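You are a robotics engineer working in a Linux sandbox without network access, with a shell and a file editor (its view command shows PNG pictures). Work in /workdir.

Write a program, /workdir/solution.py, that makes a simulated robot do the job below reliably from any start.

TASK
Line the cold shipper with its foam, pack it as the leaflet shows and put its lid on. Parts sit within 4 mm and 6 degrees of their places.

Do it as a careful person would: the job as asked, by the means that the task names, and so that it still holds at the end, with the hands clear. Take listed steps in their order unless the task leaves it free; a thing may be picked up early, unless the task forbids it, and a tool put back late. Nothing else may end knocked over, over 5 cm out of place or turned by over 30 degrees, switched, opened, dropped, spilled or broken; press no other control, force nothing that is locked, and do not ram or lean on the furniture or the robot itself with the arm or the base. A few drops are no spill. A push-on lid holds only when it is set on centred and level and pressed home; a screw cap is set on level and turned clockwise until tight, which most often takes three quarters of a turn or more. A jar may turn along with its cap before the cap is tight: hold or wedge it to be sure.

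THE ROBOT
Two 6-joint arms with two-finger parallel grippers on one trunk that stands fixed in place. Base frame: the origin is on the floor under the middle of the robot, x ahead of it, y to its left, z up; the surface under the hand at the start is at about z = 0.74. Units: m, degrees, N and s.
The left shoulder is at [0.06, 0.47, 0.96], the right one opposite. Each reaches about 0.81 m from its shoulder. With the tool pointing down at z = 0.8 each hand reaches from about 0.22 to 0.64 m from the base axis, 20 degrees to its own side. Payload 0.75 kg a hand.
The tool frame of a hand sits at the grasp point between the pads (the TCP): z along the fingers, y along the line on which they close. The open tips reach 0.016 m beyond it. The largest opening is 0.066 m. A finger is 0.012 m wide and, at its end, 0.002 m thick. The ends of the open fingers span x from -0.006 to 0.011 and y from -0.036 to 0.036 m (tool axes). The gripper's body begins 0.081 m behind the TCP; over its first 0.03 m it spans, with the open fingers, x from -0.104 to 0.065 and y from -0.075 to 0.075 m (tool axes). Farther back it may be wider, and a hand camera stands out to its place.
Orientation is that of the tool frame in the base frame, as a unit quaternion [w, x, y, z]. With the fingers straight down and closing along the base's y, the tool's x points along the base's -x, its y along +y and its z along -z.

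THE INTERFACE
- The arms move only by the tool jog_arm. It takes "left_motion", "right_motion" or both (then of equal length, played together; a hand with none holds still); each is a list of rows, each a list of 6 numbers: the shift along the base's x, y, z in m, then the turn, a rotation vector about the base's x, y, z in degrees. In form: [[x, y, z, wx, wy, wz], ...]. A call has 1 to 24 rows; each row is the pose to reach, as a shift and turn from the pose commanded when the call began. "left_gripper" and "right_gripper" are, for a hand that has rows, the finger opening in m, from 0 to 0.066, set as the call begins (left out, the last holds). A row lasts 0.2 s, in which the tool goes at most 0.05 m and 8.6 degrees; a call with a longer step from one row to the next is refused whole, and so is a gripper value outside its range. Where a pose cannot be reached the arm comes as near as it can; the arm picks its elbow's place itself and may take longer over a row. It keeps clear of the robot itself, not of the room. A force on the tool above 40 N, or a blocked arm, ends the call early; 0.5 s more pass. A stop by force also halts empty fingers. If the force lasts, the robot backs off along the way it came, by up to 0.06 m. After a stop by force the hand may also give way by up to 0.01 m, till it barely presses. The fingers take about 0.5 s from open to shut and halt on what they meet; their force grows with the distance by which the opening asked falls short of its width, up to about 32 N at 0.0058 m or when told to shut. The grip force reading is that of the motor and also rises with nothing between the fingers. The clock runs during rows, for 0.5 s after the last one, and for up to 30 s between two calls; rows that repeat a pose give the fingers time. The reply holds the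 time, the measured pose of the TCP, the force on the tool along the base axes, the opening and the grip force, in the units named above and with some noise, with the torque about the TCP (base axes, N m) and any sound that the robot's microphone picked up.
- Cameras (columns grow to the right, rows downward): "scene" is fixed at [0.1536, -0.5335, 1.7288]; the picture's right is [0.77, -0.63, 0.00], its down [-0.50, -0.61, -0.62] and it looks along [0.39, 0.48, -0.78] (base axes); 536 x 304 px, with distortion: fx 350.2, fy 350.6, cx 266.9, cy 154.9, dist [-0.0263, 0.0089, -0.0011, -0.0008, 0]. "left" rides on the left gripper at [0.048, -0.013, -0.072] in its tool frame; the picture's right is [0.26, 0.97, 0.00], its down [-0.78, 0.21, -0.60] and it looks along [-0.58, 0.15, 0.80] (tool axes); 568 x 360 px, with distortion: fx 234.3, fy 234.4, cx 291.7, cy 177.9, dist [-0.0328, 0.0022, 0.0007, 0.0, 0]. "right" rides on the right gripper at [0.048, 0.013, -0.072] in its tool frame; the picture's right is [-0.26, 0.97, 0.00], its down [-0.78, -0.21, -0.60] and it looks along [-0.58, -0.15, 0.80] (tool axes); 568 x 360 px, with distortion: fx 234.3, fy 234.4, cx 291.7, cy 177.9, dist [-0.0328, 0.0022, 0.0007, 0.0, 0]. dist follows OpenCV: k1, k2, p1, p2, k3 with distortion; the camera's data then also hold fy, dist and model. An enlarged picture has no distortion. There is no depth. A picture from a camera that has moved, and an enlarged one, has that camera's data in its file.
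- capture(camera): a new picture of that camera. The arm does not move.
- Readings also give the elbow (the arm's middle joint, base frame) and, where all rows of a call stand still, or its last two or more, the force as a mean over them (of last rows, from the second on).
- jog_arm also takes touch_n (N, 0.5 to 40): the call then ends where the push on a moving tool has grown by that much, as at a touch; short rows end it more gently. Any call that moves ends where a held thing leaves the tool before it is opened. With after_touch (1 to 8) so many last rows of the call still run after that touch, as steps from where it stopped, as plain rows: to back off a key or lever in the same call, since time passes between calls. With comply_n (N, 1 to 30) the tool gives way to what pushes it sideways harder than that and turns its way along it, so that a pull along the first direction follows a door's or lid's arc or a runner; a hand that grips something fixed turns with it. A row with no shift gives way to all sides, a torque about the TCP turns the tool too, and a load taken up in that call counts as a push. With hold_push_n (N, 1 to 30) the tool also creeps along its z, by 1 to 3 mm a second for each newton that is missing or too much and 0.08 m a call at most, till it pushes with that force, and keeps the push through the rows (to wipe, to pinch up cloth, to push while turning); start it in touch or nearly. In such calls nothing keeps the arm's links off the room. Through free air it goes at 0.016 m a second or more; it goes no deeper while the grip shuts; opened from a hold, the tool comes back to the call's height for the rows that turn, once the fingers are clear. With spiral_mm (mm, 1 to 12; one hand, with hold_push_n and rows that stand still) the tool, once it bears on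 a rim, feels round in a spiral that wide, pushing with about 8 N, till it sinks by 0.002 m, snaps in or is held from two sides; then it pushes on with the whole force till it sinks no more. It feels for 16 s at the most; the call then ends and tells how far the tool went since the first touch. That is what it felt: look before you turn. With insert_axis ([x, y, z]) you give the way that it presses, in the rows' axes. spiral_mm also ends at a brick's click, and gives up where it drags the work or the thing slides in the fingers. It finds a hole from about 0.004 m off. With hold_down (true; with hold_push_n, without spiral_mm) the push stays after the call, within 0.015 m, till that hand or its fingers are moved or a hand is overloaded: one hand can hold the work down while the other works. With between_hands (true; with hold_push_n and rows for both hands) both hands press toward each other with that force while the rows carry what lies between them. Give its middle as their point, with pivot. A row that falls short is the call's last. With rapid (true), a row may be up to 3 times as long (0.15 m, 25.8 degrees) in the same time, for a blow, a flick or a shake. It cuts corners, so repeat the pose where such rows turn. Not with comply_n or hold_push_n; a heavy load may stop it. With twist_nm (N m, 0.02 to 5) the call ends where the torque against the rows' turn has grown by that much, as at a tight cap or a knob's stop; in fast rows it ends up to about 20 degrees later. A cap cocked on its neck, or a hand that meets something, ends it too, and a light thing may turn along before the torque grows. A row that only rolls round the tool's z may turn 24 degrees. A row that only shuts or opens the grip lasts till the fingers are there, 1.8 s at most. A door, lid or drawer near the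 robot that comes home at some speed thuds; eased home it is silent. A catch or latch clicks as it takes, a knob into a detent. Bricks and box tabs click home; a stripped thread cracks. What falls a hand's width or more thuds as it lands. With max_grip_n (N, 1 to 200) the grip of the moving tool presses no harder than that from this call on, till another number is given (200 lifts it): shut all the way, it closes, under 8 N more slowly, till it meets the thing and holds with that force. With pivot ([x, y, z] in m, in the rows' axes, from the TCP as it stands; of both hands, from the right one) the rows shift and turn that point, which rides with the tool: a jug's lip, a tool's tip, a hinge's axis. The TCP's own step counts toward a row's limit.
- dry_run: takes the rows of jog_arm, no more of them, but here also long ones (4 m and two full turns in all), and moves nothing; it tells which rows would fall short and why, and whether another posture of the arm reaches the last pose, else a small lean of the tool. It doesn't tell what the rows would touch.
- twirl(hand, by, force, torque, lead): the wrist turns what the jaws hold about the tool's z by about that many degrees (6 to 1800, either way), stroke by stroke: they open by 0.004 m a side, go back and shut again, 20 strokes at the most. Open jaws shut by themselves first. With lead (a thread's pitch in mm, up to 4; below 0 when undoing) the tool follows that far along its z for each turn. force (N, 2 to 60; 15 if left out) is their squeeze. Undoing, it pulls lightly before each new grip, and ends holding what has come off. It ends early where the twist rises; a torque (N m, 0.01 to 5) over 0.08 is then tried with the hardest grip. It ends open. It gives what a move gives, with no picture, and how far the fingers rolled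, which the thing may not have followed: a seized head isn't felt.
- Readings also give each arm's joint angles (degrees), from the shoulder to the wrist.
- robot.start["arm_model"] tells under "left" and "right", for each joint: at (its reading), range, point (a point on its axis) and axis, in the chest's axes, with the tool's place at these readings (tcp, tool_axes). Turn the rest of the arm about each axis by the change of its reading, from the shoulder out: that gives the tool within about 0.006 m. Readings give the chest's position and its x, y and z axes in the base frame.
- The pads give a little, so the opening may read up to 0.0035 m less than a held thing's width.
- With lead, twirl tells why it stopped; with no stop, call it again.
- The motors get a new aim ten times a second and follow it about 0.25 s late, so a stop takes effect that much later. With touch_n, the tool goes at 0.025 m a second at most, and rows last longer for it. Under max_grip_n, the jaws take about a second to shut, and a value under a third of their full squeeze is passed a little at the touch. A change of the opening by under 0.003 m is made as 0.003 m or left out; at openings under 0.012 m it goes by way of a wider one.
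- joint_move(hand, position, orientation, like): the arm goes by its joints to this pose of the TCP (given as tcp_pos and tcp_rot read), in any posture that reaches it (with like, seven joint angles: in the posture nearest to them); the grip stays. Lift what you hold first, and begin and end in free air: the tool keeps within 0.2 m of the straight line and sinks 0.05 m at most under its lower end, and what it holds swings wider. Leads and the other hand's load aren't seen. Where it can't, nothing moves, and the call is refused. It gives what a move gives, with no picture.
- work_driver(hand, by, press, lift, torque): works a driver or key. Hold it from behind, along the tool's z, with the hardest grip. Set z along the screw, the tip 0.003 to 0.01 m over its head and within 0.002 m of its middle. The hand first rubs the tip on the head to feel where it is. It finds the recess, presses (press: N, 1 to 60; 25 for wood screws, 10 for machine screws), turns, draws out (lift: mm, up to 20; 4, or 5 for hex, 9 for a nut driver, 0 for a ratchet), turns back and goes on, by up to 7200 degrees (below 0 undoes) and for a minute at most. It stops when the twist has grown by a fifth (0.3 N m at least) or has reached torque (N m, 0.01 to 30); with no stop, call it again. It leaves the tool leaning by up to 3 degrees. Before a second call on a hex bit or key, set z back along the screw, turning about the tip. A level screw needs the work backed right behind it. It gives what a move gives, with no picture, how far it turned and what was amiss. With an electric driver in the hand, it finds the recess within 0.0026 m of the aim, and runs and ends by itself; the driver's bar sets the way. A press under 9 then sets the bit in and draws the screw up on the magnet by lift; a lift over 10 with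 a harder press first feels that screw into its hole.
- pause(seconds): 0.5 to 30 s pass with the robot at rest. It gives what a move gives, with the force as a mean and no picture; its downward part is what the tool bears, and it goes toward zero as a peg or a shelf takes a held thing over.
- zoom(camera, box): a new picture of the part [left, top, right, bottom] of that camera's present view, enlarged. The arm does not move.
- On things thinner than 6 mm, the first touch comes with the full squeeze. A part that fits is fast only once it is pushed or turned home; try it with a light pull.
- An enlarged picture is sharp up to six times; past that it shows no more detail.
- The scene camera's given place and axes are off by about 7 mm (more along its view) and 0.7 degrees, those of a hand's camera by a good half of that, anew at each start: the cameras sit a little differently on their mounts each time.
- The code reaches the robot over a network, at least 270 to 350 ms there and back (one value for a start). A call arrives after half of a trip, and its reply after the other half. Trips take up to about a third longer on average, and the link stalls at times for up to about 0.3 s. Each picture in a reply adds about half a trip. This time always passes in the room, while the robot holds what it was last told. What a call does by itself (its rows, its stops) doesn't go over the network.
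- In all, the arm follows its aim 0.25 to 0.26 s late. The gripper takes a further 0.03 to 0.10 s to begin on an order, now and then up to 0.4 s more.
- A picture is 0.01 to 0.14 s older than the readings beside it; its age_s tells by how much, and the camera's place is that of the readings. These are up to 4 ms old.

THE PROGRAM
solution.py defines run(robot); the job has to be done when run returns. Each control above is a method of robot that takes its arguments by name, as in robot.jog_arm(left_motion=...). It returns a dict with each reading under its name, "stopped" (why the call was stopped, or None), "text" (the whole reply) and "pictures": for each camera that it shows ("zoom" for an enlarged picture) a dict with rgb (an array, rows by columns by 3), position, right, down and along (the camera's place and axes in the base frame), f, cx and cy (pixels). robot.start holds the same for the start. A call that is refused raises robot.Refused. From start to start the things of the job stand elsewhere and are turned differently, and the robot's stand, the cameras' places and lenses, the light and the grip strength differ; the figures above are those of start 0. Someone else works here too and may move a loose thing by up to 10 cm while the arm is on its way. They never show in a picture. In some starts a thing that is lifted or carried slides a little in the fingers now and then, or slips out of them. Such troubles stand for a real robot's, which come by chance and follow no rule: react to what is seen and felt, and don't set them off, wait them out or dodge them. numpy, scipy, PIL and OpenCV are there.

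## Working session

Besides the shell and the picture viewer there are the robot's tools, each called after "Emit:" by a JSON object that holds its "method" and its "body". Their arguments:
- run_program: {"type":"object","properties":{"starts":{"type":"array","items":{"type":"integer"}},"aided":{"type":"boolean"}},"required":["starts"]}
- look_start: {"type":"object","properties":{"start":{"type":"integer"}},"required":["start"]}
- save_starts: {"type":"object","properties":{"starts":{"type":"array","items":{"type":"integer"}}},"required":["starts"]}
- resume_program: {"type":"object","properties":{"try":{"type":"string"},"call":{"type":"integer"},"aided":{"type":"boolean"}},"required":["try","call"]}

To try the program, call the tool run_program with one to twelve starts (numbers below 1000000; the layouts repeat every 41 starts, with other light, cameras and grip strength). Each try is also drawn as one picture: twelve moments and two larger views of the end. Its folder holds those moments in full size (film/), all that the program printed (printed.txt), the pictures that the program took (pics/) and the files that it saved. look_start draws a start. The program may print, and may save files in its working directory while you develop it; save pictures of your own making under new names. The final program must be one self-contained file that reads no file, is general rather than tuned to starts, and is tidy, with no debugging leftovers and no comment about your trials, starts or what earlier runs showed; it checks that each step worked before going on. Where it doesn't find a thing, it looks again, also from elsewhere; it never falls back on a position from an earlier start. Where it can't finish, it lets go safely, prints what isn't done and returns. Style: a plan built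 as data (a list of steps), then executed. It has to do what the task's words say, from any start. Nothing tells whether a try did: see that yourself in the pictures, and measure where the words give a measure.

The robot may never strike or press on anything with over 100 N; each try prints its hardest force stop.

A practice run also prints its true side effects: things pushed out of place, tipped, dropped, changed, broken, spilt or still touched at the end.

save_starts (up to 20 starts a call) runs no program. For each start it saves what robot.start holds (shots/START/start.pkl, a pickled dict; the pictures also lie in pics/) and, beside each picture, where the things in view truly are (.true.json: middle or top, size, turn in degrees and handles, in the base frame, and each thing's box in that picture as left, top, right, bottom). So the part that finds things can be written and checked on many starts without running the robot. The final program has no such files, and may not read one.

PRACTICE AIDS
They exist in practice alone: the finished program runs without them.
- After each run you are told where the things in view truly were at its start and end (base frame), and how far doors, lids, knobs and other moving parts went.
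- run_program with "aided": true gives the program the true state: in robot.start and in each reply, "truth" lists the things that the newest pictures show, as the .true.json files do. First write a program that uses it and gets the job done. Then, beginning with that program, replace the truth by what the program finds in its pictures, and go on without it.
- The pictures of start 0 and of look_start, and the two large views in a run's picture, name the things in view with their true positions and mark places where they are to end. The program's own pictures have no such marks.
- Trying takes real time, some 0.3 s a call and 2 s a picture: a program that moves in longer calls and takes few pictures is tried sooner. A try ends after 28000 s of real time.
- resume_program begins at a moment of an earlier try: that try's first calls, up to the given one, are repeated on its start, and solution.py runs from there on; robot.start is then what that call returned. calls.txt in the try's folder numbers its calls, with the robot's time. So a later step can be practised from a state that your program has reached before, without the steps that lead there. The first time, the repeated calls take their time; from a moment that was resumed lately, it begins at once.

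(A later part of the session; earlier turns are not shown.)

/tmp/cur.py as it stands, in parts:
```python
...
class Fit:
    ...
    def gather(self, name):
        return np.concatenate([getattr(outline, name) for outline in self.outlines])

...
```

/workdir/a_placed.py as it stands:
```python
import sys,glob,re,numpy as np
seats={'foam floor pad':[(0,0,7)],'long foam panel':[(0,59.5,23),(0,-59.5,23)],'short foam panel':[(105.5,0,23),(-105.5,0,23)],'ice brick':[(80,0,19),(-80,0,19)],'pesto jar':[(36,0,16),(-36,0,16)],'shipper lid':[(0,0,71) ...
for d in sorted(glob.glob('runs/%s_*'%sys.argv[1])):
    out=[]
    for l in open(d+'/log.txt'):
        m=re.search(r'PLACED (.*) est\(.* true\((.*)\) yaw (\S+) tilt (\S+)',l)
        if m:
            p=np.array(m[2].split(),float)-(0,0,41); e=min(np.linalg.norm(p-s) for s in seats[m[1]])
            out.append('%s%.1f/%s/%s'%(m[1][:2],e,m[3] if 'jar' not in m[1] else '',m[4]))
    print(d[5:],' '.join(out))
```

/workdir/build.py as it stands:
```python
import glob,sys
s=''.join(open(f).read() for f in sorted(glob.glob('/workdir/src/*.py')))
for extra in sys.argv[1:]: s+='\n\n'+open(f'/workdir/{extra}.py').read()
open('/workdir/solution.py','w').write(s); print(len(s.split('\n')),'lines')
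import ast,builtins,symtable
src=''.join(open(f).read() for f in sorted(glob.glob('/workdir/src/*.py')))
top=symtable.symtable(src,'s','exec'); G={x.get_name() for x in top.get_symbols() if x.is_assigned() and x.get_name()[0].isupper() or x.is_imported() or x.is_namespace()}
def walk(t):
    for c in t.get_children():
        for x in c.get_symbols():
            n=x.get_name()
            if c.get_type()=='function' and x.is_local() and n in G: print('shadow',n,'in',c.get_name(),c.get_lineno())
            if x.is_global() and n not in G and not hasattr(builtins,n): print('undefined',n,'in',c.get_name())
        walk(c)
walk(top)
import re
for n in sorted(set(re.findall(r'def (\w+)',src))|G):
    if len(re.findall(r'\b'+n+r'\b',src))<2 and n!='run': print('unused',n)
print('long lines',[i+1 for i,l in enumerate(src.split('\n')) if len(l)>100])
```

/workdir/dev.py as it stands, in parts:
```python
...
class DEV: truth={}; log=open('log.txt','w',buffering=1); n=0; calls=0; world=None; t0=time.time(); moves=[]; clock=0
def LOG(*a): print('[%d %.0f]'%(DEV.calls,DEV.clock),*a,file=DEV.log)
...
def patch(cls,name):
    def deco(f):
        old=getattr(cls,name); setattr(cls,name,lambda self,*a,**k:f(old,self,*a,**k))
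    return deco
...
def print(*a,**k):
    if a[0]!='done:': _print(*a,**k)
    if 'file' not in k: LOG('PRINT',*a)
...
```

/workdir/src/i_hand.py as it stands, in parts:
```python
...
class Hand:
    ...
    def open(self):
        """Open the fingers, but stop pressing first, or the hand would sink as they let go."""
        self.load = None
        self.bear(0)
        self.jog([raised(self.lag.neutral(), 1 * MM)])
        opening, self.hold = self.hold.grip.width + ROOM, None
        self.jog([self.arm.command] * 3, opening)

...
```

```bash
cd /workdir && cat src/f_belief.py; python3 a_placed.py 034 | cut -c1-250
```

```text
# ---------------------------------------------------------------- where everything is

def spread(shift, turn, squash=0.0):
    """Standard deviations of a frame's pose, from millimetres and degrees."""
    return np.r_[np.ones(3) * shift * MM, np.ones(3) * turn * DEG, squash]


def on_bench(shift, turn):
    return spread((shift, shift, 0), (0, 0, turn))


def adjoint(T):
    """Maps a small motion in T's own axes to a twist in the base frame."""
    R = T[:3, :3]
    return np.block([[R, np.cross(T[:3, 3], R.T).T], [np.zeros((3, 3)), R]])


class Frame:
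    """Something with an uncertain pose that rides on another frame, or on none."""

    def __init__(self, belief, name, local, doubt, parent=None, solids=(), soft_axis=1):
        self.belief, self.name, self.local, self.parent = belief, name, local, parent
        self.solids, self.soft_axis, self.squash = list(solids), soft_axis, 0.0
        self.slot = belief.extend(doubt)
        belief.frames.append(self)
        self.number = len(belief.frames)

    def base(self):
        return self.parent.world() if self.parent else np.eye(4)

    def base_twists(self):
        return self.parent.twists() if self.parent else np.zeros((6, len(self.belief.trial)))

    def world(self):
        step = self.belief.trial[self.slot]
        return self.base() @ self.local @ pose(step[:3], rot(step[3:6]))

    def shape(self):
        """The pose together with the squash that foam takes in a grip."""
        scale = np.ones(4)
        scale[self.soft_axis] += self.squash + self.belief.trial[self.slot][6]
        return self.world() * scale

    def twists(self):
        """How each number of the belief's state moves this frame."""
        G = self.base_twists()
        G[:, self.slot][:, :6] += adjoint(self.world())
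        return G

    def absorb(self, trial):
        step = trial[self.slot]
        self.local = self.local @ pose(step[:3], rot(step[3:6]))
        self.squash = round(np.clip(self.squash + step[6], -0.7, 0), 4)

    def blur(self, doubt, about=np.eye(4)):
        """Add doubt, along and about the axes of a pose that is given in this frame."""
        root = np.diag(doubt)
        root[:6] = adjoint(about) @ root[:6]
        self.belief.cov[self.slot, self.slot] += root @ root.T

    def forget(self, keep):
        self.belief.cov[self.slot] *= np.reshape(keep, (-1, 1))
        self.belief.cov[:, self.slot] *= keep

    def put(self, local, doubt, parent=None, about=np.eye(4)):
        self.local, self.parent, self.squash = local, parent, 0.0
        self.forget(0)
        self.blur(doubt, about)


class Thing(Frame):
    """A thing of the job. It has no solids for as long as its whereabouts are unknown."""

    def __init__(self, belief, name, kind):
        super().__init__(belief, name, np.eye(4), spread(0, 0), soft_axis=kind.soft_axis or 0)
        self.kind, self.lost = kind, False

    def family(self):
        """This thing and all that sits in it."""
        return [self] + [member for frame in self.belief.frames if frame.parent is self
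                         for member in frame.family()]

    def show(self, known=True):
        for member in self.family():
            member.solids = member.kind.solids if known else []

    def lose(self):
        self.put(self.world(), spread(0, 0))
        self.show(False)
        self.lost = True

    def turn_round(self):
        """Believe it to face the other way; the doubt about its pose turns along."""
        self.local = self.local @ flat(0, 0, np.pi, 0)
        self.forget(np.array([-1, -1, 1, -1, -1, 1, 1]))

    def points(self):
        return np.concatenate([apply(m.world(), m.kind.points) for m in self.family()])

    def middle(self):
        points = self.points()
        return (points.min(0) + points.max(0)) / 2

    def lies(self):
        return self.world()[2, 2] < 0.7

    def level(self):
        """A level pose at the middle of this thing, in its own frame."""
        return inv(self.world()) @ pose(self.middle())

    def radius(self):
        return np.linalg.norm(self.points() - self.middle(), axis=1).max()


class Tool(Frame):
    """The true pose of a hand: the arm stands a little askew and its joints are offset."""

    WOBBLE = spread(0.9, 0.3)

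    def __init__(self, belief, arm):
        stand = Frame(belief, arm.hand + " stand", pose(arm.shoulder), spread(3, (0.9, 0.6, 0)))
        super().__init__(belief, arm.hand + " hand", np.eye(4), self.WOBBLE, stand, GRIPPER)
        self.arm, self.q, self.offsets = arm, arm.q, np.zeros(6)
        self.offset_slot = belief.extend(np.array([1.2, 1.5, 1.5, 2.5, 2.5, 2.5]) * DEG)
        self.posture = self.links = None

    def chain(self):
        q = self.q + self.offsets + self.belief.trial[self.offset_slot]
        if not np.array_equal(q, self.posture):
            self.posture, self.links = q, self.arm.chain(q)
        return self.links

    def stand(self):
        return self.parent.world() @ pose(-self.arm.shoulder)

    def base(self):
        return self.stand() @ self.chain()[0]

    def base_twists(self):
        _, points, axes = self.chain()
        G = self.parent.twists()
        G[:, self.offset_slot] = adjoint(self.stand()) @ np.c_[np.cross(points, axes), axes].T
        return G

    def balls(self, q=None):
        """Centres of balls that together stand for the arm, as it is or at other readings."""
        T, points, _ = self.chain() if q is None else self.arm.chain(q + self.offsets)
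        knots = np.array([points[1] - (0, 0, 0.1), *points[[1, 2, 4]], apply(T, (0, 0, -0.13))])
        return np.linspace(knots[:-1], knots[1:], 7).reshape(-1, 3)

    def sweep(self, q):
        """Points that the arm and its hand pass on the way to other readings."""
        return np.concatenate([np.r_[self.balls(via), [self.at(via)[:3, 3]]]
                               for via in np.linspace(self.q, q, 4)])

    def absorb(self, trial):
        super().absorb(trial)
        self.offsets += trial[self.offset_slot]

    def follow(self):
        """Take over the arm's new reading; what was learnt locally fades with the way."""
        keep = np.exp(-np.linalg.norm(self.arm.q - self.q) / (60 * DEG))
        self.q = self.arm.q
        self.local = moved(np.eye(4), keep * between(np.eye(4), self.local))
        self.forget(keep)
        self.blur(self.WOBBLE * np.sqrt(1 - keep ** 2))

    def at(self, q):
        return self.stand() @ self.arm.fk(q + self.offsets) @ self.local

    def solve(self, T, near=None):
        """The joint readings at which the hand is truly at T, or None."""
        near = None if near is None else near + self.offsets
        true = self.arm.ik(inv(self.stand()) @ T @ inv(self.local), near)
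        if true is None or not self.arm.allows(true - self.offsets):
            return None
        return true - self.offsets


class Belief:
    """A Kalman filter over the poses of things, hands and cameras."""

    def __init__(self):
        self.frames, self.cov, self.trial = [], np.zeros((0, 0)), np.zeros(0)

    def extend(self, doubt):
        old = len(self.trial)
        self.cov = np.pad(self.cov, (0, len(doubt)))
        self.cov[old:, old:] = np.diag(np.square(doubt))
        self.trial = np.zeros(len(self.cov))
        return slice(old, len(self.cov))

    def commit(self, cov):
        for frame in self.frames:
            frame.absorb(self.trial)
        self.cov, self.trial = cov, np.zeros(len(cov))

    def cast(self, eye, rays, frames=None):
        """Distance, material, surface normal and owner of what each ray meets first.

        The owner is a frame's number counted from 1, 0 for the room and -1 for a rough shape."""
        depth = np.where(rays[:, 2] < -1e-6, (TABLE - eye[2]) / np.minimum(rays[:, 2], -1e-6), 99)
        material = np.where(depth < 99, BENCH, UNKNOWN)
        normal, owner = np.tile([0.0, 0, 1], (len(rays), 1)), np.zeros(len(rays), int)
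        length = np.linalg.norm(rays, axis=1)
        for frame in self.frames if frames is None else frames:
            if not frame.solids:
                continue
            back = np.linalg.inv(frame.shape())
            local_eye, local_rays = apply(back, eye), rays @ back[:3, :3].T
            directions = unit(local_rays)
            for solid in frame.solids:
                to = solid.centre - local_eye
                near = np.flatnonzero(to @ to - (directions @ to) ** 2 < solid.radius ** 2)
                if len(near):
                    t, facing = solid.hit(local_eye, local_rays[near])
                    first = t < depth[near]
                    met = near[first]
                    depth[met], owner[met] = t[first], frame.number if solid.exact else -1
                    material[met], normal[met] = solid.material, unit(facing[first] @ back[:3, :3])
            if isinstance(frame, Tool):
                to = frame.balls() - eye
                along = rays @ to.T / length[:, None]
                through = (np.sum(to * to, 1) - along ** 2 < ARM_RADIUS ** 2) & (along > ARM_RADIUS)
                t = np.where(through, along, np.inf).min(1) / length
                met = t < depth
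                depth[met], material[met], owner[met] = t[met], ROBOT, -1
        return depth, material, normal, owner
034_start142 fo0.0/-1/0 lo0.9/-1/0 lo0.4/0/0 sh2.2/-1/0 sh0.6/0/0 ic2.7/0/0 ic1.1/-1/0 pe1.6//0 pe1.3//0 sh1.0/0/0
034_start164 fo1.0/0/0 lo1.3/0/0 lo1.6/0/0 sh2.7/1/0 sh0.8/1/0 ic1.1/0/0 ic0.2/0/0 pe0.3//0 pe0.3//0 sh1.4/0/0
034_start166 fo0.0/0/0 lo1.1/0/0 lo2.1/0/0 sh2.2/1/0 sh1.2/1/0 ic1.1/0/0 ic1.1/0/0 pe1.2//0 pe0.6//0 sh2.2/0/0 sh2.0/0/0
034_start168 fo1.4/0/0 lo0.7/0/0 lo0.7/0/0 sh1.2/0/0 sh1.2/0/0 ic3.0/0/0 ic0.9/0/0 pe1.3//0 pe0.1//0 sh1.0/0/0
034_start169 fo1.0/0/0 lo1.8/0/0 lo0.5/0/0 sh0.5/0/0 sh1.4/0/0 ic2.1/0/0 ic2.2/0/0 pe1.0//0 pe1.0//0 sh1.4/0/0
034_start177 fo1.4/0/0 lo0.6/0/0 lo1.7/0/0 sh1.4/0/0 sh0.8/0/0 ic1.2/-1/0 ic2.5/-1/0 pe1.2//0 pe1.2//0 sh1.0/0/0
034_start179 fo1.0/1/0 lo0.7/0/0 lo0.6/0/0 sh1.8/0/0 sh1.7/0/0 ic1.2/1/0 ic1.0/0/0 pe0.8//0 pe0.8//0 sh1.0/0/0
034_start183 fo1.0/0/0 lo1.4/0/0 lo0.2/0/0 sh0.7/0/0 sh0.7/0/0 ic0.9/0/0 ic0.5/0/0 pe1.4//0 pe0.9//0 sh0.0/0/0
034_start185 fo1.0/0/0 lo0.4/0/0 lo1.1/-1/0 sh1.6/0/0 sh1.7/-1/0 ic0.2/1/0 ic0.2/0/0 pe0.3//0 pe1.0//0 sh1.0/1/0
034_start190 fo0.0/0/0 lo0.8/0/0 lo0.5/0/0 sh2.3/0/0 sh0.7/1/0 ic0.5/1/0 ic1.2/1/0 pe1.5//0 pe0.6//0 sh1.0/-1/0
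034_start192 fo1.0/0/0 lo0.7/0/0 lo0.7/0/0 sh1.2/0/0 sh0.9/0/0 ic1.2/0/0 ic1.7/-1/0 pe1.2//0 pe1.7//0 sh0.0/0/0
034_start193 fo0.0/0/0 lo0.7/0/0 lo1.1/0/0 sh2.9/1/0 sh0.9/0/0 ic0.8/0/0
```

```bash
cd /workdir && cat dev.py; ls runs/034_start193 runs/034_start193/pics | head -30; head -12 runs/034_start193/calls.txt | cut -c1-300; grep -l "LinAlg\|Traceback\|File \"solution" runs/*/printed.txt; grep -n "linalg\.\(svd\|eigh\|lstsq\|pinv\|solve\|inv\)\|ConvexHull\|from_matrix" src/*.py
```

```text
# ---- dev instrumentation
import time,pickle,os,traceback
np.set_printoptions(suppress=True,linewidth=200)
class DEV: truth={}; log=open('log.txt','w',buffering=1); n=0; calls=0; world=None; t0=time.time(); moves=[]; clock=0
def LOG(*a): print('[%d %.0f]'%(DEV.calls,DEV.clock),*a,file=DEV.log)
TN={'cold shipper':SHIPPER,'foam floor pad':PAD,'long foam panel':LONG,'short foam panel':SHORT,'ice brick':BRICK,'frozen pesto jar':JAR,'shipper lid':LID}
U6=np.repeat([MM,DEG],3)
def F(v,n=1): return '('+' '.join('%.*f'%(n,x) for x in np.ravel(v))+')'
def terr(th):
    if not isinstance(th,Thing): return ''
    c=apply(th.world(),(0,0,th.kind.size[2]/2)); ts=[t for t in DEV.truth if TN.get(t['name']) is th.kind and 'centre' in t]
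    if not ts: return ''
    t=min(ts,key=lambda t:np.linalg.norm(c-t['centre']))
    return 'err%s yaw %.1f tilt %.1f/%s'%(F((c-t['centre'])/MM),wrap(yaw_of(th.world())-(t['yaw']+90*(th.kind is BRICK))*DEG,2*np.pi/len(th.kind.turns))/DEG*(th.kind is not JAR),np.arccos(min(1,th.world()[2,2]))/DEG,t.get('tilt'))
class Spy:
    def __init__(s,r): s.r=r; s.start=r.start; s.Refused=r.Refused
    def __getattr__(s,n):
        def f(**kw):
            r=getattr(s.r,n)(**kw); DEV.calls+=1; DEV.clock=r.get('clock',DEV.clock)
            if r.get('truth') and r.get('pictures'): DEV.truth=r['truth']
            ex=[l for l in r['text'].split('\n') if l and not l.startswith(('stops so far','left_','right_','chest','clock','left joints','right joints'))]
            if ex and n not in('capture','zoom') and not ex[0].startswith('The arm went'): LOG('TEXT',n,ex)
            return r
        return f
def patch(cls,name):
    def deco(f):
        old=getattr(cls,name); setattr(cls,name,lambda self,*a,**k:f(old,self,*a,**k))
    return deco
os.makedirs('v',exist_ok=True)
@patch(Picture,'__init__')
def _(old,self,data,camera):
    old(self,data,camera); self.id=DEV.n; DEV.n+=1; self.data=data; self.over=np.array(data['rgb'],np.uint8)
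    cv2.imwrite('v/%03d.jpg'%self.id,self.over[...,::-1])
@patch(Fit,'__init__')
def _(old,self,belief,frames,pictures,**k):
    old(self,belief,frames,pictures,**k)
    if frames[0].name=='finger' and self.good() or not self.support: return
    belief.trial=self.trial; e=terr(frames[0]); belief.trial=np.zeros(len(self.trial))
    LOG('  fit',frames[0].name,['%s%d'%(p.camera.name[0],p.id) for p in pictures],'q%.2f w%.2f s%.0f z%.1f'%(self.quality,self.weakest,self.support,self.surprise),'' if self.good() else 'BAD','d'+F(self.trial[frames[0].slot][:6]/U6),'sq%.2f'%(frames[0].squash+self.trial[frames[0].slot][6]) if frames[0].squash else '',e)
    if len(frames)>1 and frames[0].name!='finger' and self.good():
        ow,bo=self.gather('owner'),self.gather('bold'); mm=np.minimum(self.match/0.5,1)
        ww=np.where(bo,1,.3); LOG('  mem',' '.join('%s:%d/%d'%(f.name[:2],100*np.average(mm[ow==i],weights=ww[ow==i]),ww[ow==i].sum()) for i,f in enumerate(frames) if (ow==i).any()),*['UNSEEN '+f.name for f in self.unseen])
    if not self.good(0.7) and self.support>0 and os.path.exists('/workdir/DUMP'):
        pickle.dump((belief,frames,[(p.data,p.camera) for p in pictures],k),open('v/f%03d_%s.pkl'%(pictures[0].id,frames[0].name.replace(' ','_')),'wb'))
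    j=0
    for o in self.outlines:
        m=self.match[j:j+len(o.points)]; j+=len(m); p=o.picture
        for u,mm,b in zip(p.pixels(o.plane),m,o.bold): cv2.circle(p.over,tuple(int(v) for v in u*16),12,((255,255,0) if b else (0,255,255)) if mm>0.25 else (255,0,0),-1,cv2.LINE_AA,4)
        cv2.imwrite('v/%03d.jpg'%p.id,p.over[...,::-1])
@patch(Hand,'glide')
def _(old,self,T,*a,**k):
    q0=self.arm.q; p0=self.tool.world(); m=old(self,T,*a,**k)
    LOG(' glide',self.name[0],F(T[:3,3]/MM,0),'by',F((T-p0)[:3,3]/MM,0),'miss',F(m/U6),'F',F(self.reply[self.name+'_wrist_force'],0),'w%.1f'%(self.arm.width/MM))
    DEV.moves.append((self.name,q0,self.joints(T),self.arm.ik(self.arm.command,self.arm.q),self.arm.q,k.get('free',True),self.load and self.load.name,self.reply[self.name+'_wrist_force']+self.reply[self.name+'_wrist_torque']))
    return m
@patch(World,'search')
def _(old,self,thing,picture,*a,**k):
    r=old(self,thing,picture,*a,**k); LOG('search',thing.name,picture.id,*((F(r[0][:2,3],3),'%.0f'%(yaw_of(r[0])/DEG)) if r else ('none',))); return r
@patch(World,'__init__')
def _(old,self,r): DEV.world=self; old(self,r)
def rel(world,th):
    """estimated and true pose of a thing in the shipper's frame"""
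    B=world.shipper.world(); L=inv(B)@th.world()@pose((0,0,th.kind.size[2]/2)); c=(B@L)[:3,3]
    b=[t for t in DEV.truth if t['name']=='cold shipper' and 'centre' in t]; ts=[t for t in DEV.truth if TN.get(t['name']) is th.kind and 'centre' in t]
    s='est'+F(L[:3,3]/MM)+' yaw %.1f tilt %.1f'%(wrap(yaw_of(L),np.pi/2)/DEG,np.arccos(min(1,L[2,2]))/DEG)
    if b and ts:
        b=b[0]; t=min(ts,key=lambda t:np.linalg.norm(c-t['centre'])); y=yaw_of(B)+wrap(b['yaw']*DEG-yaw_of(B),np.pi)
        s+=' true'+F(apply(inv(flat(*b['centre'][:2],y)),t['centre'])/MM)+' yaw %.0f tilt %s'%(wrap(t['yaw']-b['yaw'],90),t.get('tilt'))
    return s
@patch(Job,'check_load')
def _(old,self,hand,*p):
    r=old(self,hand,*p); LOG('REL',rel(self.world,hand.load)); return r
@patch(Job,'release')
def _(old,self,hand,spot=None):
    th=hand.load; r=old(self,hand,spot)
    if spot is None: LOG('PLACED',th.name,rel(self.world,th))
    return r
@patch(Job,'grasp')
def _(old,self,thing,hold,**k):
    T=thing.world()@hold.tool
    LOG('GRASP',thing.name,hold.hand.name,F(T[:3,3],3),'head %.0f lean %.0f w%.0f'%(np.arctan2(-T[0,1],T[1,1])/DEG,np.arccos(-T[2,2])/DEG,hold.grip.width/MM)); return old(self,thing,hold,**k)
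_print=print
def print(*a,**k):
    if a[0]!='done:': _print(*a,**k)
    if 'file' not in k: LOG('PRINT',*a)
_run=globals().get('run')
def run(robot):
    try: _run(Spy(robot))
    except Exception: print(*[l for l in traceback.format_exc().split('\n') if l[:4]!='    ' and not l.endswith((' _','<lambda>'))][-6:])
    pickle.dump(DEV.moves,open('moves.pkl','wb'))
    print('calls',DEV.calls,'pics',DEV.n,'clock %.0f real %.0f cpu %.0f'%(DEV.clock,time.time()-DEV.t0,time.process_time()))
runs/034_start193:
calls.txt
film
film.png
log.txt
moves.pkl
pics
printed.txt
solution.py
v

runs/034_start193/pics:
000_left.json
000_left.png
000_right.json
000_right.png
000_scene.json
000_scene.png
008_scene.json
008_scene.png
009_zoom.json
009_zoom.png
010_zoom.json
010_zoom.png
011_zoom.json
011_zoom.png
012_zoom.json
012_zoom.png
014_zoom.json
014_zoom.png
1 1.1 s joint_move
2 6.1 s jog_arm
3 7.2 s joint_move
4 11.0 s jog_arm
5 14.9 s jog_arm
6 15.3 s capture
7 16.1 s zoom
8 18.3 s zoom
9 19.8 s zoom
10 21.3 s zoom
11 24.3 s zoom
12 27.3 s zoom
runs/011_start3/printed.txt
runs/011_start9/printed.txt
runs/012_start3/printed.txt
runs/014_start2/printed.txt
runs/015_start1/printed.txt
runs/015_start10/printed.txt
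runs/015_start12/printed.txt
runs/015_start13/printed.txt
runs/015_start14/printed.txt
runs/015_start15/printed.txt
runs/015_start5/printed.txt
runs/015_start8/printed.txt
runs/016_start1/printed.txt
runs/016_start10/printed.txt
runs/016_start15/printed.txt
runs/016_start5/printed.txt
runs/022_start22/printed.txt
runs/029_start3/printed.txt
runs/034_start193/printed.txt
src/a_head.py:8:from scipy.spatial import ConvexHull
src/a_head.py:25:    return Rotation.from_matrix(matrix).as_rotvec()
src/b_arm.py:29:        axes = Rotation.from_matrix(np.array(model["tool_axes"]).T).as_matrix()
src/b_arm.py:77:            step = np.linalg.solve(J.T @ J + 1e-6 * np.eye(6), J.T @ error)
src/b_arm.py:94:        self.q = angles + np.linalg.lstsq(A, b, rcond=None)[0]
src/c_shapes.py:27:        hull, self.points = ConvexHull(points), points
src/f_belief.py:211:            back = np.linalg.inv(frame.shape())
src/g_track.py:49:            own = apply(np.linalg.inv(frame.shape()), self.points[mine])[:, frame.soft_axis]
src/g_track.py:59:            local_eye = apply(np.linalg.inv(shape), eye)
src/g_track.py:129:            guesses = np.linalg.solve(information, pull[..., None])[..., 0]
src/g_track.py:139:        values, vectors = np.linalg.eigh(belief.cov)
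src/g_track.py:157:        U, sizes, Vt = np.linalg.svd(H @ self.root, full_matrices=False)
src/g_track.py:168:        guess = np.linalg.lstsq(A, origin, rcond=None)[0][None]
src/g_track.py:182:            found = np.linalg.solve(self.information, (trust * (aim + origin)) @ A)
src/g_track.py:200:        gain = np.eye(len(self.information)) - np.linalg.inv(self.information)
src/h_search.py:9:    rays = to + grid(steps, steps) @ np.linalg.svd(to[None])[2][1:]
src/i_hand.py:6:    axes = Rotation.from_matrix(np.c_[data["right"], data["down"], data["along"]])
src/i_hand.py:55:        *xyz, w = Rotation.from_matrix(T[:3, :3]).as_quat().tolist()
src/k_choice.py:219:            hindrance = crowding(holds, np.linalg.inv(spots) @ part.world(), bulk, ground=0)
```

```bash
cd /workdir && for f in $(grep -l "LinAlg\|Traceback\|File \"solution" runs/*/printed.txt); do echo "$f: $(grep 'File "' $f | tail -1 | sed 's/.*File/File/' | cut -c1-220)"; done; python3 -c "import numpy,sys; print(numpy.__version__, sys.version); numpy.show_config()" | grep -i "name\|version\|^[0-9]" | head -20; ls runs/034_start193/pics | tail -8
```

```text
runs/011_start3/printed.txt: File "solution.py", line 1549, in look
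runs/011_start9/printed.txt: File "solution.py", line 1549, in look
runs/012_start3/printed.txt: File "solution.py", line 1703, in work <run_path>.Trouble: gave up 
runs/014_start2/printed.txt: File "solution.py", line 745, in sample ValueError: need at least one array to concatenate 
runs/015_start1/printed.txt: File "solution.py", line 1334, in watch TypeError: 'float' object is not callable 
runs/015_start10/printed.txt: File "solution.py", line 1334, in watch TypeError: 'float' object is not callable 
runs/015_start12/printed.txt: File "solution.py", line 1334, in watch TypeError: 'float' object is not callable 
runs/015_start13/printed.txt: File "solution.py", line 1334, in watch TypeError: 'float' object is not callable 
runs/015_start14/printed.txt: File "solution.py", line 1334, in watch TypeError: 'float' object is not callable 
runs/015_start15/printed.txt: File "solution.py", line 1774, in work <run_path>.Trouble: gave up 
runs/015_start5/printed.txt: File "solution.py", line 1334, in watch TypeError: 'float' object is not callable 
runs/015_start8/printed.txt: File "solution.py", line 1334, in watch TypeError: 'float' object is not callable 
runs/016_start1/printed.txt: File "solution.py", line 1774, in work <run_path>.Trouble: gave up 
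runs/016_start10/printed.txt: File "solution.py", line 1774, in work <run_path>.Trouble: gave up 
runs/016_start15/printed.txt: File "solution.py", line 1774, in work <run_path>.Trouble: gave up 
runs/016_start5/printed.txt: File "solution.py", line 1774, in work <run_path>.Trouble: gave up 
runs/022_start22/printed.txt: File "solution.py", line 1097, in joints <run_path>.Trouble: the right hand cannot reach [ 0.376 -0.273  0.996] 
runs/029_start3/printed.txt: File "solution.py", line 1440, in review <run_path>.Trouble: the ice brick has been moved 
2.3.5 3.13.15 (main, Aug  5 2026, 12:25:43) [GCC 15.3.0]
      "name": "gcc",
      "version": "14.2.1",
      "name": "cython",
      "version": "3.2.1",
      "name": "gcc",
      "version": "14.2.1",
      "name": "scipy-openblas",
      "version": "0.3.30",
      "name": "scipy-openblas",
      "version": "0.3.30",
    "version": "3.13"
361_left.json
361_left.png
363_left.json
363_left.png
369_left.json
369_left.png
370_zoom.json
370_zoom.png
numpy/__config__.py:155: UserWarning: Install `pyyaml` for better output
  warnings.warn("Install `pyyaml` for better output", stacklevel=1)
```

```bash
cd /workdir && cat src/b_arm.py src/c_shapes.py src/e_picture.py src/h_search.py
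```

```text
# ---------------------------------------------------------------- the arms

class Trouble(Exception):
    """A step did not work out."""


JOINTS = [0, 1, 3, 4, 5, 6]
OPEN = 0.066
ARM_RADIUS = 0.045
WRIST = 0.2    # from the wrist to the tool's centre
REACH = 0.596  # from the shoulder to the wrist, at most
CRANK = 11.3 * DEG  # the bend in the upper arm


class Arm:
    """Kinematics and readings of one arm."""

    def __init__(self, hand, start):
        model = start["arm_model"][hand]
        chest = np.round(start["chest position"], 2)
        self.hand = hand
        self.zero = np.array(model["at"])[JOINTS] * DEG
        self.limits = np.array(model["range"])[JOINTS] * DEG + [4 * DEG, -4 * DEG]
        self.limits[[1, 2, 4], [1, 0, 0]] = np.array([69, 24, 6]) * DEG
        self.points = np.array(model["point"])[JOINTS] + chest
        self.axes = unit(np.array(model["axis"])[JOINTS])
        self.shoulder = self.points[1]
        axes = Rotation.from_matrix(np.array(model["tool_axes"]).T).as_matrix()
        self.home = pose(np.array(model["tcp"]) + chest, axes)
        self.command = self.home.copy()
        self.read(start)

    def chain(self, q):
        """Tool pose, and a point on each joint's axis with that axis."""
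        R, t, points, axes = np.eye(3), np.zeros(3), [], []
        for point, axis, angle in zip(self.points, self.axes, q - self.zero):
            points.append(R @ point + t)
            axes.append(R @ axis)
            R = R @ rot(axis * angle)
            t = points[-1] - R @ point
        return pose(t, R) @ self.home, np.array(points), np.array(axes)

    def fk(self, q):
        return self.chain(q)[0]

    def jacobian(self, q):
        T, points, axes = self.chain(q)
        return T, np.c_[np.cross(axes, T[:3, 3] - points), axes].T

    def stretch(self, wrist):
        """Angles of shoulder and elbow for places of the wrist, given from the shoulder."""
        length = np.minimum(np.linalg.norm(wrist, axis=-1), REACH)
        bones = np.linalg.norm(self.points[[2, 4]] - self.points[[1, 2]], axis=1)
        half = np.arccos(length / bones.sum())
        return np.arccos(wrist[..., 2] / length) - half - CRANK, 2 * half + CRANK

    def seed(self, T):
        """Rough joint angles for a pose, with the elbow up and the wrist bent down."""
        wrist = apply(T @ inv(self.home), self.points[4]) - self.shoulder
        shoulder, elbow = self.stretch(wrist)
        bearing = np.arctan2(wrist[1], wrist[0])
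        sense = np.sign(self.axes[0, 2])
        roll = wrap(bearing - yaw_of(T @ pose(axes=DOWN)))
        return np.array([sense * bearing, shoulder, elbow, 0, max(np.pi - shoulder - elbow, 0.5),
                         sense * roll])

    def ik(self, T, q=None):
        """Joint angles that read as pose T, or None."""
        q = self.seed(T) if q is None else q.copy()
        for _ in range(25):
            here, J = self.jacobian(q)
            error = between(here, T)
            if np.abs(error).max() < 2e-5:
                q[5] = wrap(q[5])
                return q
            step = np.linalg.solve(J.T @ J + 1e-6 * np.eye(6), J.T @ error)
            q += step * min(1, 0.35 / np.abs(step).max())
            q[2] = max(q[2], 15 * DEG)
        return None

    def allows(self, q):
        return np.all(q >= self.limits[:, 0]) and np.all(q <= self.limits[:, 1])

    def read(self, reply):
        """Blend the rounded readings into precise joint angles."""
        angles = np.array(reply[self.hand + "_joint angles"])[JOINTS] * DEG
        w, *xyz = reply[self.hand + "_tcp_rot"]
        told = pose(reply[self.hand + "_tcp_pos"], Rotation.from_quat([*xyz, w]).as_matrix())
        T, J = self.jacobian(angles)
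        weight = 1 / np.repeat([0.15 * MM, 0.12 * DEG], 3)
        A = np.r_[J * weight[:, None], np.eye(6) / (0.04 * DEG)]
        b = np.r_[between(T, told) * weight, np.zeros(6)]
        self.q = angles + np.linalg.lstsq(A, b, rcond=None)[0]
        self.reading = self.fk(self.q)
        self.width = reply[self.hand + "_width"]


class Lag:
    """How far an arm's soft joints trail their commands, by sag and by friction."""

    WEIGHTS = np.array([5.44, 6.85, 2.83])  # newtons that hang on the elbow, wrist and tool
    GIVE = np.array([0, 0.206, 0.201, 0.96, 0.59, 0]) * DEG  # sag for a newton metre
    FRICTION = np.array([0.3, 0.164, 0.366, 0.095, 0.087, 0.266]) * DEG
    BINDING = np.array([0, 0.476, 0.164, 0, 0, 0])  # how friction grows with the sag
    LESSON = np.repeat([3 * MM, 0.6 * DEG], 3)  # the most that one move teaches

    def __init__(self, arm):
        self.arm, self.rest, self.load = arm, arm.q, 0.0
        self.side, self.offset = np.zeros(6), np.zeros(6)

    def neutral(self):
        """The command that leaves the arm where it is without pushing on anything."""
        self.rest, self.side = self.arm.q, np.zeros(6)
        return self.lead(self.rest)

    def lead(self, q):
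        """The commanded pose that takes the joints on to q."""
        self.side = np.clip(self.side + (q - self.rest) / (0.03 * DEG), -1, 1)
        self.rest = q
        T, points, axes = self.arm.chain(q)
        levers = np.cross(axes, np.r_[points[[2, 4]], [T[:3, 3]]][:, None] - points)[..., 2]
        levers *= np.arange(6) < [[2], [3], [6]]
        sag = self.GIVE * ((self.WEIGHTS + (0, 0, self.load)) @ levers)
        friction = self.FRICTION + self.BINDING * np.abs(sag)
        return moved(self.arm.fk(q + sag + self.side * friction), self.offset)

    def learn(self, miss):
        """Make up in part for what a move through free air has left over."""
        self.offset += 0.2 * np.clip(miss, -self.LESSON, self.LESSON)

# ---------------------------------------------------------------- shapes

BENCH, CARD, FOAM, TRAY, ICE, CAP, PESTO, ROBOT, UNKNOWN = range(9)


def block(*rings, at=(0, 0), corner=0):
    """Corners of stacked rectangles, each (length, width, height above the foot) in mm."""
    arc = np.linspace(0, np.pi / 2, 4 if corner else 1)
    return MM * np.array([
        (at[0] + sx * (length / 2 - corner + corner * np.cos(a)),
         at[1] + sy * (width / 2 - corner + corner * np.sin(a)), z)
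        for length, width, z in rings for sx in (-1, 1) for sy in (-1, 1) for a in arc])


def drum(*rings, at=(0, 0), sides=24):
    """Points on stacked circles, each (diameter, height above the foot) in mm."""
    return MM * np.array([
        (at[0] + diameter / 2 * np.cos(a), at[1] + diameter / 2 * np.sin(a), z)
        for diameter, z in rings for a in np.arange(sides) * 2 * np.pi / sides])


class Convex:
    """Planes and edges of the hull of some points."""

    def __init__(self, points):
        hull, self.points = ConvexHull(points), points
        _, first = np.unique(np.round(hull.equations, 5) + 0.0, axis=0, return_index=True)
        self.planes = hull.equations[first]
        normals, ends, faces = hull.equations[:, :3], [], []
        for i, neighbours in enumerate(hull.neighbors):
            for k, j in enumerate(neighbours):
                if i < j and normals[i] @ normals[j] < 0.9999:
                    ends.append(points[np.delete(hull.simplices[i], k)])
                    faces.append(normals[[i, j]])
        self.ends, self.faces = np.array(ends), np.array(faces)
        self.sharp = np.sum(self.faces[:, 0] * self.faces[:, 1], 1) < np.cos(36 * DEG)

    def cross(self, eye, rays):
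        """Where rays enter and leave, and through which planes."""
        speed = rays @ self.planes[:, :3].T
        speed[np.abs(speed) < 1e-12] = 1e-12
        t = -(self.planes[:, :3] @ eye + self.planes[:, 3]) / speed
        entering, leaving = np.where(speed < 0, t, -np.inf), np.where(speed > 0, t, np.inf)
        return entering.max(1), leaving.min(1), entering.argmax(1), leaving.argmin(1)

    def gap(self, points):
        return np.max(points @ self.planes[:, :3].T + self.planes[:, 3], -1)

    def edges(self, eye, hollow=False):
        facing = np.einsum("ijk,ik->ij", self.faces, eye - self.ends[:, 0]) > 0
        outline = facing[:, 0] != facing[:, 1]
        return self.ends[self.sharp if hollow else outline | self.sharp & facing[:, 0]]


class Solid:
    """A convex piece of one material, less some convex hollows."""

    def __init__(self, material, points, hollows=(), exact=True):
        self.material, self.points, self.exact = material, points, exact
        self.body = Convex(points)
        self.hollows = [Convex(hollow) for hollow in hollows]
        self.centre = (points.min(0) + points.max(0)) / 2
        self.radius = np.linalg.norm(points - self.centre, axis=1).max()

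    def hit(self, eye, rays):
        """How far along the rays this solid is met, and the surface normals there."""
        t, out, face, _ = self.body.cross(eye, rays)
        normal = self.body.planes[face, :3]
        for hollow in self.hollows:
            first, last, _, face = hollow.cross(eye, rays)
            inside = (first < t + 1e-7) & (last > t)
            t = np.where(inside, last, t)
            normal[inside] = -hollow.planes[face[inside], :3]
        return np.where((t > 0) & (t < out - 1e-7), t, np.inf), normal

    def gap(self, points):
        """Roughly how far points lie outside this solid."""
        return np.max([self.body.gap(points), *(-h.gap(points) for h in self.hollows)], 0)

    def edges(self, eye):
        return np.concatenate([self.body.edges(eye), *(h.edges(eye, True) for h in self.hollows)])


# ---------------------------------------------------------------- pictures

# Mean and spread of log(red/green), log(blue/green) and log(brightness), and how well such a
# colour suits each material. Greys are shared: shaded foam looks like the robot.
COLOURS = [
    ((-0.08, -0.24, 4.9), (0.07, 0.07, 0.4), {BENCH: 1}),
    ((-0.18, -0.28, 4.4), (0.10, 0.09, 0.45), {BENCH: 1}),
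    ((0.28, -0.45, 5.3), (0.08, 0.14, 0.3), {CARD: 1}),
    ((0.45, -0.62, 4.6), (0.12, 0.20, 0.5), {CARD: 1}),
    ((0.26, -0.26, 4.8), (0.06, 0.08, 0.3), {CARD: 1, FOAM: 0.3, TRAY: 0.3}),
    ((0.07, -0.05, 5.3), (0.05, 0.06, 0.3), {FOAM: 1, TRAY: 1, PESTO: 0.4}),
    ((-0.10, 0.14, 5.2), (0.06, 0.07, 0.3), {FOAM: 1, TRAY: 1, ICE: 0.4}),
    ((0.14, -0.09, 4.7), (0.05, 0.06, 0.3), {FOAM: 0.9, TRAY: 1, CARD: 0.3, ROBOT: 0.2}),
    ((0.11, -0.05, 3.7), (0.09, 0.09, 0.4), {ROBOT: 1, TRAY: 0.7, FOAM: 0.45}),
    ((-0.85, 0.42, 5.1), (0.30, 0.15, 0.5), {ICE: 1}),
    ((-0.40, 0.20, 5.4), (0.17, 0.08, 0.3), {ICE: 1}),
    ((-0.65, -0.75, 4.7), (0.18, 0.18, 0.45), {CAP: 1}),
    ((-0.37, -0.52, 5.0), (0.10, 0.11, 0.4), {CAP: 1}),
    ((0.00, -1.15, 4.3), (0.10, 0.40, 0.5), {PESTO: 1}),
]
ALBEDO = np.array([0.3, 0.5, 0.9, 0.45, 0.4, 0.3, 0.15, 0.05, 0.3])


class Picture:
    """A picture, the frame of its camera, and how likely each pixel shows each material."""

    def __init__(self, data, camera):
        self.camera = camera
        self.f = np.array([data["f"], data.get("fy", data["f"])])
        self.centre = np.array([data["cx"], data["cy"]])
        self.dist = data.get("dist", np.zeros(5))
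        self.rgb = cv2.GaussianBlur(np.asarray(data["rgb"], np.float32), (0, 0), 0.6)
        self.size = np.array(self.rgb.shape[1::-1])
        self.chance = self.classify()

    def features(self):
        red, green, blue = cv2.split(np.log(self.rgb + 10))
        return np.dstack([red - green, blue - green, np.maximum(np.maximum(red, green), blue)])

    def classify(self):
        features = self.features()
        density, suits = [], np.zeros((len(COLOURS), UNKNOWN + 1), np.float32)
        for row, (mean, width, materials) in zip(suits, COLOURS):
            off = (features - np.float32(mean)) / np.float32(width)
            far = np.einsum("ijk,ijk->ij", off, off)
            density.append((1 + far / 8) ** -5.5 / np.float32(np.prod(width) ** 0.5))
            row[list(materials)] = list(materials.values())
        density = np.dstack(density)
        return density @ suits / (density.sum(2, keepdims=True) + np.float32(1e-4))

    def pixels(self, plane):
        """Pixel places of points given on the plane at unit depth."""
        k1, k2, p1, p2, k3 = self.dist
        x, y = plane[..., 0], plane[..., 1]
        r2 = np.minimum(x * x + y * y, 4)
        gain = 1 + r2 * (k1 + r2 * (k2 + r2 * k3))
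        bent = np.stack([x * gain + 2 * p1 * x * y + p2 * (r2 + 2 * x * x),
                         y * gain + 2 * p2 * x * y + p1 * (r2 + 2 * y * y)], -1)
        return bent * self.f + self.centre

    def project(self, points):
        local = apply(inv(self.camera.world()), points)
        return self.pixels(np.clip(local[..., :2] / np.maximum(local[..., 2:], 1e-4), -9, 9))

    def contains(self, pixels, margin=1):
        return np.all((pixels >= margin) & (pixels <= self.size - 1 - margin), -1)

    def colours(self, pixels):
        return cv2.remap(self.rgb, pixels.astype(np.float32), None, cv2.INTER_LINEAR,
                         borderMode=cv2.BORDER_REPLICATE)

    def chances(self, pixels, material, strictness=2):
        index = np.clip(np.rint(pixels), 0, self.size - 1).astype(int)
        return self.chance[index[..., 1], index[..., 0], material] ** strictness



# ---------------------------------------------------------------- searching by colour

def sketch(thing, eye, among=None, count=28):
    """Points on a thing and just beside it, their materials, and weights of opposite signs."""
    to = thing.middle() - eye
    steps = np.linspace(-1.1, 1.1, count) * thing.radius()
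    rays = to + grid(steps, steps) @ np.linalg.svd(to[None])[2][1:]
    depth, material, _, owner = thing.belief.cast(eye, rays, among)
    inside = np.isin(owner, [member.number for member in thing.family()])
    away, nearest = ndimage.distance_transform_edt(~inside.reshape(count, count), None, True, True)
    nearest = np.ravel_multi_index(nearest, (count, count), "clip").ravel()
    beside = (owner == 0) & (away.ravel() < 2.1)
    points, material = eye + depth[nearest, None] * rays, material[nearest]
    share = inside / np.sqrt(np.bincount(material, inside)[material] + 1)
    weight = share / max(share.sum(), 1e-9) - 0.7 * beside / max(beside.sum(), 20)
    used = inside | beside
    return points[used], material[used], weight[used]


def likeness(thing, picture):
    """How well the colours of a picture bear out a thing where it is believed to be."""
    points, material, weight = sketch(thing, picture.camera.world()[:3, 3])
    pixels = picture.project(points)
    weight = weight * picture.contains(pixels)
    return picture.chances(pixels, material) @ weight / max(weight[weight > 0].sum(), 1e-9)


def likely_poses(thing, picture, region, rest, heading, count=12):
    """The bench poses in a region at which a picture best shows the colours of a thing."""
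    eye = picture.camera.world()[:3, 3]
    cell = 0.3 * (eye[2] - TABLE)
    steps = np.arange(-cell / 2, cell / 2, thing.radius() / 11)
    shifts = grid(steps, steps, [0])
    period = 2 * np.pi / len(thing.kind.turns) if rest[2, 2] > 0.9 else 2 * np.pi
    yaws = heading + np.arange(-period / 2, period / 2 - DEG, 15 * DEG)
    thing.local = rest
    height = TABLE + thing.middle()[2]
    materials = list({solid.material for member in thing.family() for solid in member.solids})
    found = [np.zeros((0, 4))]
    for x, y in grid(*(np.arange(low, high, cell) + cell / 2 for low, high in region)):
        anchors = picture.project(np.r_[[(0, 0, 0)], shifts] + (x, y, height))
        around = anchors[1:, None, None] + grid([-3, 0, 3], [-3, 0, 3])[:, None]
        seen = picture.chances(around, materials).max((1, 2)) > 0.6
        seen &= picture.contains(anchors[1:])
        for yaw in yaws if seen.any() else ():
            thing.local = flat(x, y, yaw) @ rest
            points, material, weight = sketch(thing, eye, thing.family())
            pixels = picture.project(points) + (anchors[1:][seen] - anchors[0])[:, None]
            chances = np.where(picture.contains(pixels), picture.chances(pixels, material), 0.3)
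            found.append(np.c_[chances @ weight, shifts[seen] + (x, y, yaw)])
    found, poses = np.concatenate(found), []
    while len(poses) < count and len(found := found[found[:, 0] > 0.25]):
        _, x, y, yaw = found[found[:, 0].argmax()]
        poses.append(flat(x, y, yaw) @ rest)
        found = found[(np.hypot(*(found[:, 1:3] - (x, y)).T) > 0.3 * thing.radius())
                      | (np.abs(wrap(found[:, 3] - yaw, period)) > 20 * DEG)]
    return poses


class Bench:
    """Where the bench top is, and where other things than those of the job stand on it."""

    CELL = 0.008
    AXES = np.arange(0.1, 1.0, CELL), np.arange(-0.72, 0.72, CELL)

    def __init__(self):
        self.cells = grid(*self.AXES, [TABLE])
        self.bare, self.covered = np.zeros([2] + [len(axis) for axis in self.AXES])

    def add(self, picture, all_known):
        eye, pixels = picture.camera.world()[:3, 3], picture.project(self.cells)
        seen = np.flatnonzero(picture.contains(pixels))
        seen = seen[picture.camera.belief.cast(eye, self.cells[seen] - eye)[3] == 0]
        bare, dark = (picture.chances(pixels[seen], material) for material in (BENCH, ROBOT))
        self.bare.flat[seen] = np.maximum(self.bare.flat[seen], bare)
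        self.covered.flat[seen] += all_known * (1 - bare - dark)

    def index(self, points):
        return (points[..., :2] - self.cells[0, :2]) / self.CELL

    def hull(self, points):
        corners = cv2.convexHull(np.rint(16 * self.index(points)[:, ::-1]).astype(np.int32))
        return cv2.fillConvexPoly(np.zeros(self.bare.shape, np.uint8), corners, 1, shift=4) > 0

    def distance(self, mask, points):
        """How far points lie outside the cells of a mask; below zero inside it."""
        signed = ndimage.distance_transform_edt(~mask) - ndimage.distance_transform_edt(mask)
        signed = self.CELL * (signed - np.sign(signed) / 2)
        return ndimage.map_coordinates(signed, np.moveaxis(self.index(points), -1, 0), order=1,
                                       mode="nearest")

    def margins(self, points, things):
        """How far points are from the bench's edge, from the things, and from anything else."""
        bare = ndimage.binary_opening(self.bare > 0.6, iterations=2)
        labels, _ = ndimage.label(bare)
        bare &= np.bincount(labels.ravel())[labels] > 100
        taken = np.any([self.hull(thing.points()) for thing in things], 0)
        top = self.hull(self.cells[(bare | taken).ravel()])
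        clutter = top & (self.covered > 0.6) & (self.bare < 0.2)
        clutter = ndimage.binary_opening(clutter, iterations=2)
        clutter[0] = True
        return [self.distance(mask, points) for mask in (~top, taken, clutter)]
```

```bash
cd /workdir && cat > svd.py <<'E'
@patch(Fit,'improve')
def _(old,self,within):
    B=self.gather('jacobian')@self.root
    DEV.k=getattr(DEV,'k',0)+1
    if not np.isfinite(B).all(): LOG('NONFINITE',np.isfinite(self.root).all(),np.isfinite(self.belief.cov).all())
    if DEV.k%40==0: pickle.dump((self.gather('jacobian'),self.root,self.belief.cov),open('v/m%04d.pkl'%DEV.k,'wb'))
    try: return old(self,within)
    except np.linalg.LinAlgError:
        pickle.dump((self.gather('jacobian'),self.root,self.belief.cov),open('svd.pkl','wb')); raise
E
python3 build.py dev svd
```

```text
2142 lines
long lines []
```

Emit:
{"method": "run_program", "body": {"starts": [193], "aided": true}}

```text
start 193: the program ran to its end; ended at 911 s after 589 calls; force stops 0; side effects: none; picture: runs/035_start193/film.png
truly, at the start (base frame, m): cold shipper middle [0.416, 0.162, 0.781], turned 110.0 degrees; foam floor pad middle [0.388, 0.438, 0.784], turned -85.0 degrees; long foam panel middle [0.64, 0.43, 0.788], turned -90.0 degrees; short foam panel middle [0.53, 0.494, 0.788], turned -90.0 degrees; ice brick middle [0.423, -0.017, 0.784], turned -72.0 degrees; frozen pesto jar middle [0.438, -0.249, 0.781], turned 49.0 degrees; long foam panel middle [0.585, 0.43, 0.788], turned -90.0 degrees; short foam panel middle [0.53, 0.366, 0.788], turned -90.0 degrees; ice brick middle [0.379, -0.126, 0.784], turned -98.0 degrees; frozen pesto jar middle [0.353, -0.212, 0.781], turned -99.0 degrees; shipper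 lid middle [0.591, -0.208, 0.768], turned -94.0 degrees
truly, at the end (base frame, m): cold shipper middle [0.417, 0.162, 0.781], turned 110.0 degrees; shipper lid middle [0.417, 0.162, 0.852], turned -70.0 degrees
truly, parts that move: brown pizza box lid flap turns from 90 (shut) to 0 (open) degrees: 0 at the start, 0 to 0 on the way, 0 at the end; brown pizza box left lid wing turns from 90 (shut) to 0 (open) degrees: 0 at the start, 0 to 0 on the way, 0 at the end; brown pizza box lid turns from 90 (shut) to 0 (open) degrees: -0 at the start, -0 to -0 on the way, -0 at the end; brown pizza box left back ear turns from 90 (shut) to 0 (open) degrees: 0 at the start, 0 to 0 on the way, 0 at the end; brown pizza box left side turns from 90 (shut) to 0 (open) degrees: 0 at the start, 0 to 0 on the way, 0 at the end; brown pizza box back wall turns from 90 (shut) to 0 (open) degrees: -0 at the start, -0 to -0 on the way, -0 at the end; brown pizza box right lid wing turns from 90 (shut) to 0 (open) degrees: 0 at the start, 0 to 0 on the way, 0 at the end
calls 589 pics 305 clock 911 real 777 cpu 130
```

```bash
cd /workdir && grep -c NONFINITE runs/035_start193/log.txt; cat > t_svd.py <<'E'
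import os; os.environ['OPENBLAS_NUM_THREADS']='1'
import numpy as np,pickle,glob,time,sys,scipy.linalg as sl
M=[pickle.load(open(f,'rb')) for f in sorted(glob.glob('runs/035_start193/v/m*.pkl'))]
if sys.argv[1]=='0':
  for H,r,c in M[::3]:
    nz=np.abs(c[c!=0]); print(H.shape,'cov min nz %.0e'%nz.min(),'asym %.0e'%np.abs(c-c.T).max(),'eig',*['%.0e'%v for v in np.linalg.eigvalsh(c)[[0,-1]]],'rank',np.linalg.matrix_rank(H@r),'smax %.0f'%np.linalg.norm(H@r,2))
g=np.random.default_rng(int(sys.argv[1])); t0=time.time(); n=0; bad={'svd':0,'eigh':0,'gram':0}
while time.time()-t0<480:
    H,r,c=M[g.integers(len(M))]; s=np.exp(.1*g.normal(size=len(c))); c=c*s*s[:,None]
    try: v,V=np.linalg.eigh(c)
    except np.linalg.LinAlgError: bad['eigh']+=1; continue
    r=V*np.sqrt(np.maximum(v,0))
    if not np.isfinite(r).all(): print('nan root')
    B=H[g.random(len(H))<.8]@r; n+=1
    try: np.linalg.svd(B,full_matrices=False)
    except np.linalg.LinAlgError: bad['svd']+=1; pickle.dump(B,open('/tmp/bad%s_%d.pkl'%(sys.argv[1],n),'wb'))
    try: assert np.isfinite(np.linalg.eigh(B.T@B)[1]).all()
    except Exception: bad['gram']+=1
print(n,bad,len(M))
E
python3 t_svd.py 0 & python3 t_svd.py 1; wait
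```

```text
0
105222 {'svd': 0, 'eigh': 0, 'gram': 0} 16
(341, 173) cov min nz 1e-68 asym 1e-19 eig -6e-18 3e-02 rank 7 smax 845
(433, 173) cov min nz 1e-62 asym 2e-19 eig -9e-20 9e-04 rank 16 smax 14
(120, 173) cov min nz 3e-75 asym 2e-19 eig -8e-20 1e-03 rank 7 smax 13
(227, 173) cov min nz 3e-69 asym 2e-19 eig -5e-21 9e-04 rank 19 smax 20
(113, 173) cov min nz 1e-66 asym 2e-19 eig -2e-19 7e-04 rank 14 smax 3
(142, 173) cov min nz 2e-66 asym 2e-19 eig -2e-19 6e-04 rank 7 smax 56
102611 {'svd': 0, 'eigh': 0, 'gram': 0} 16
```

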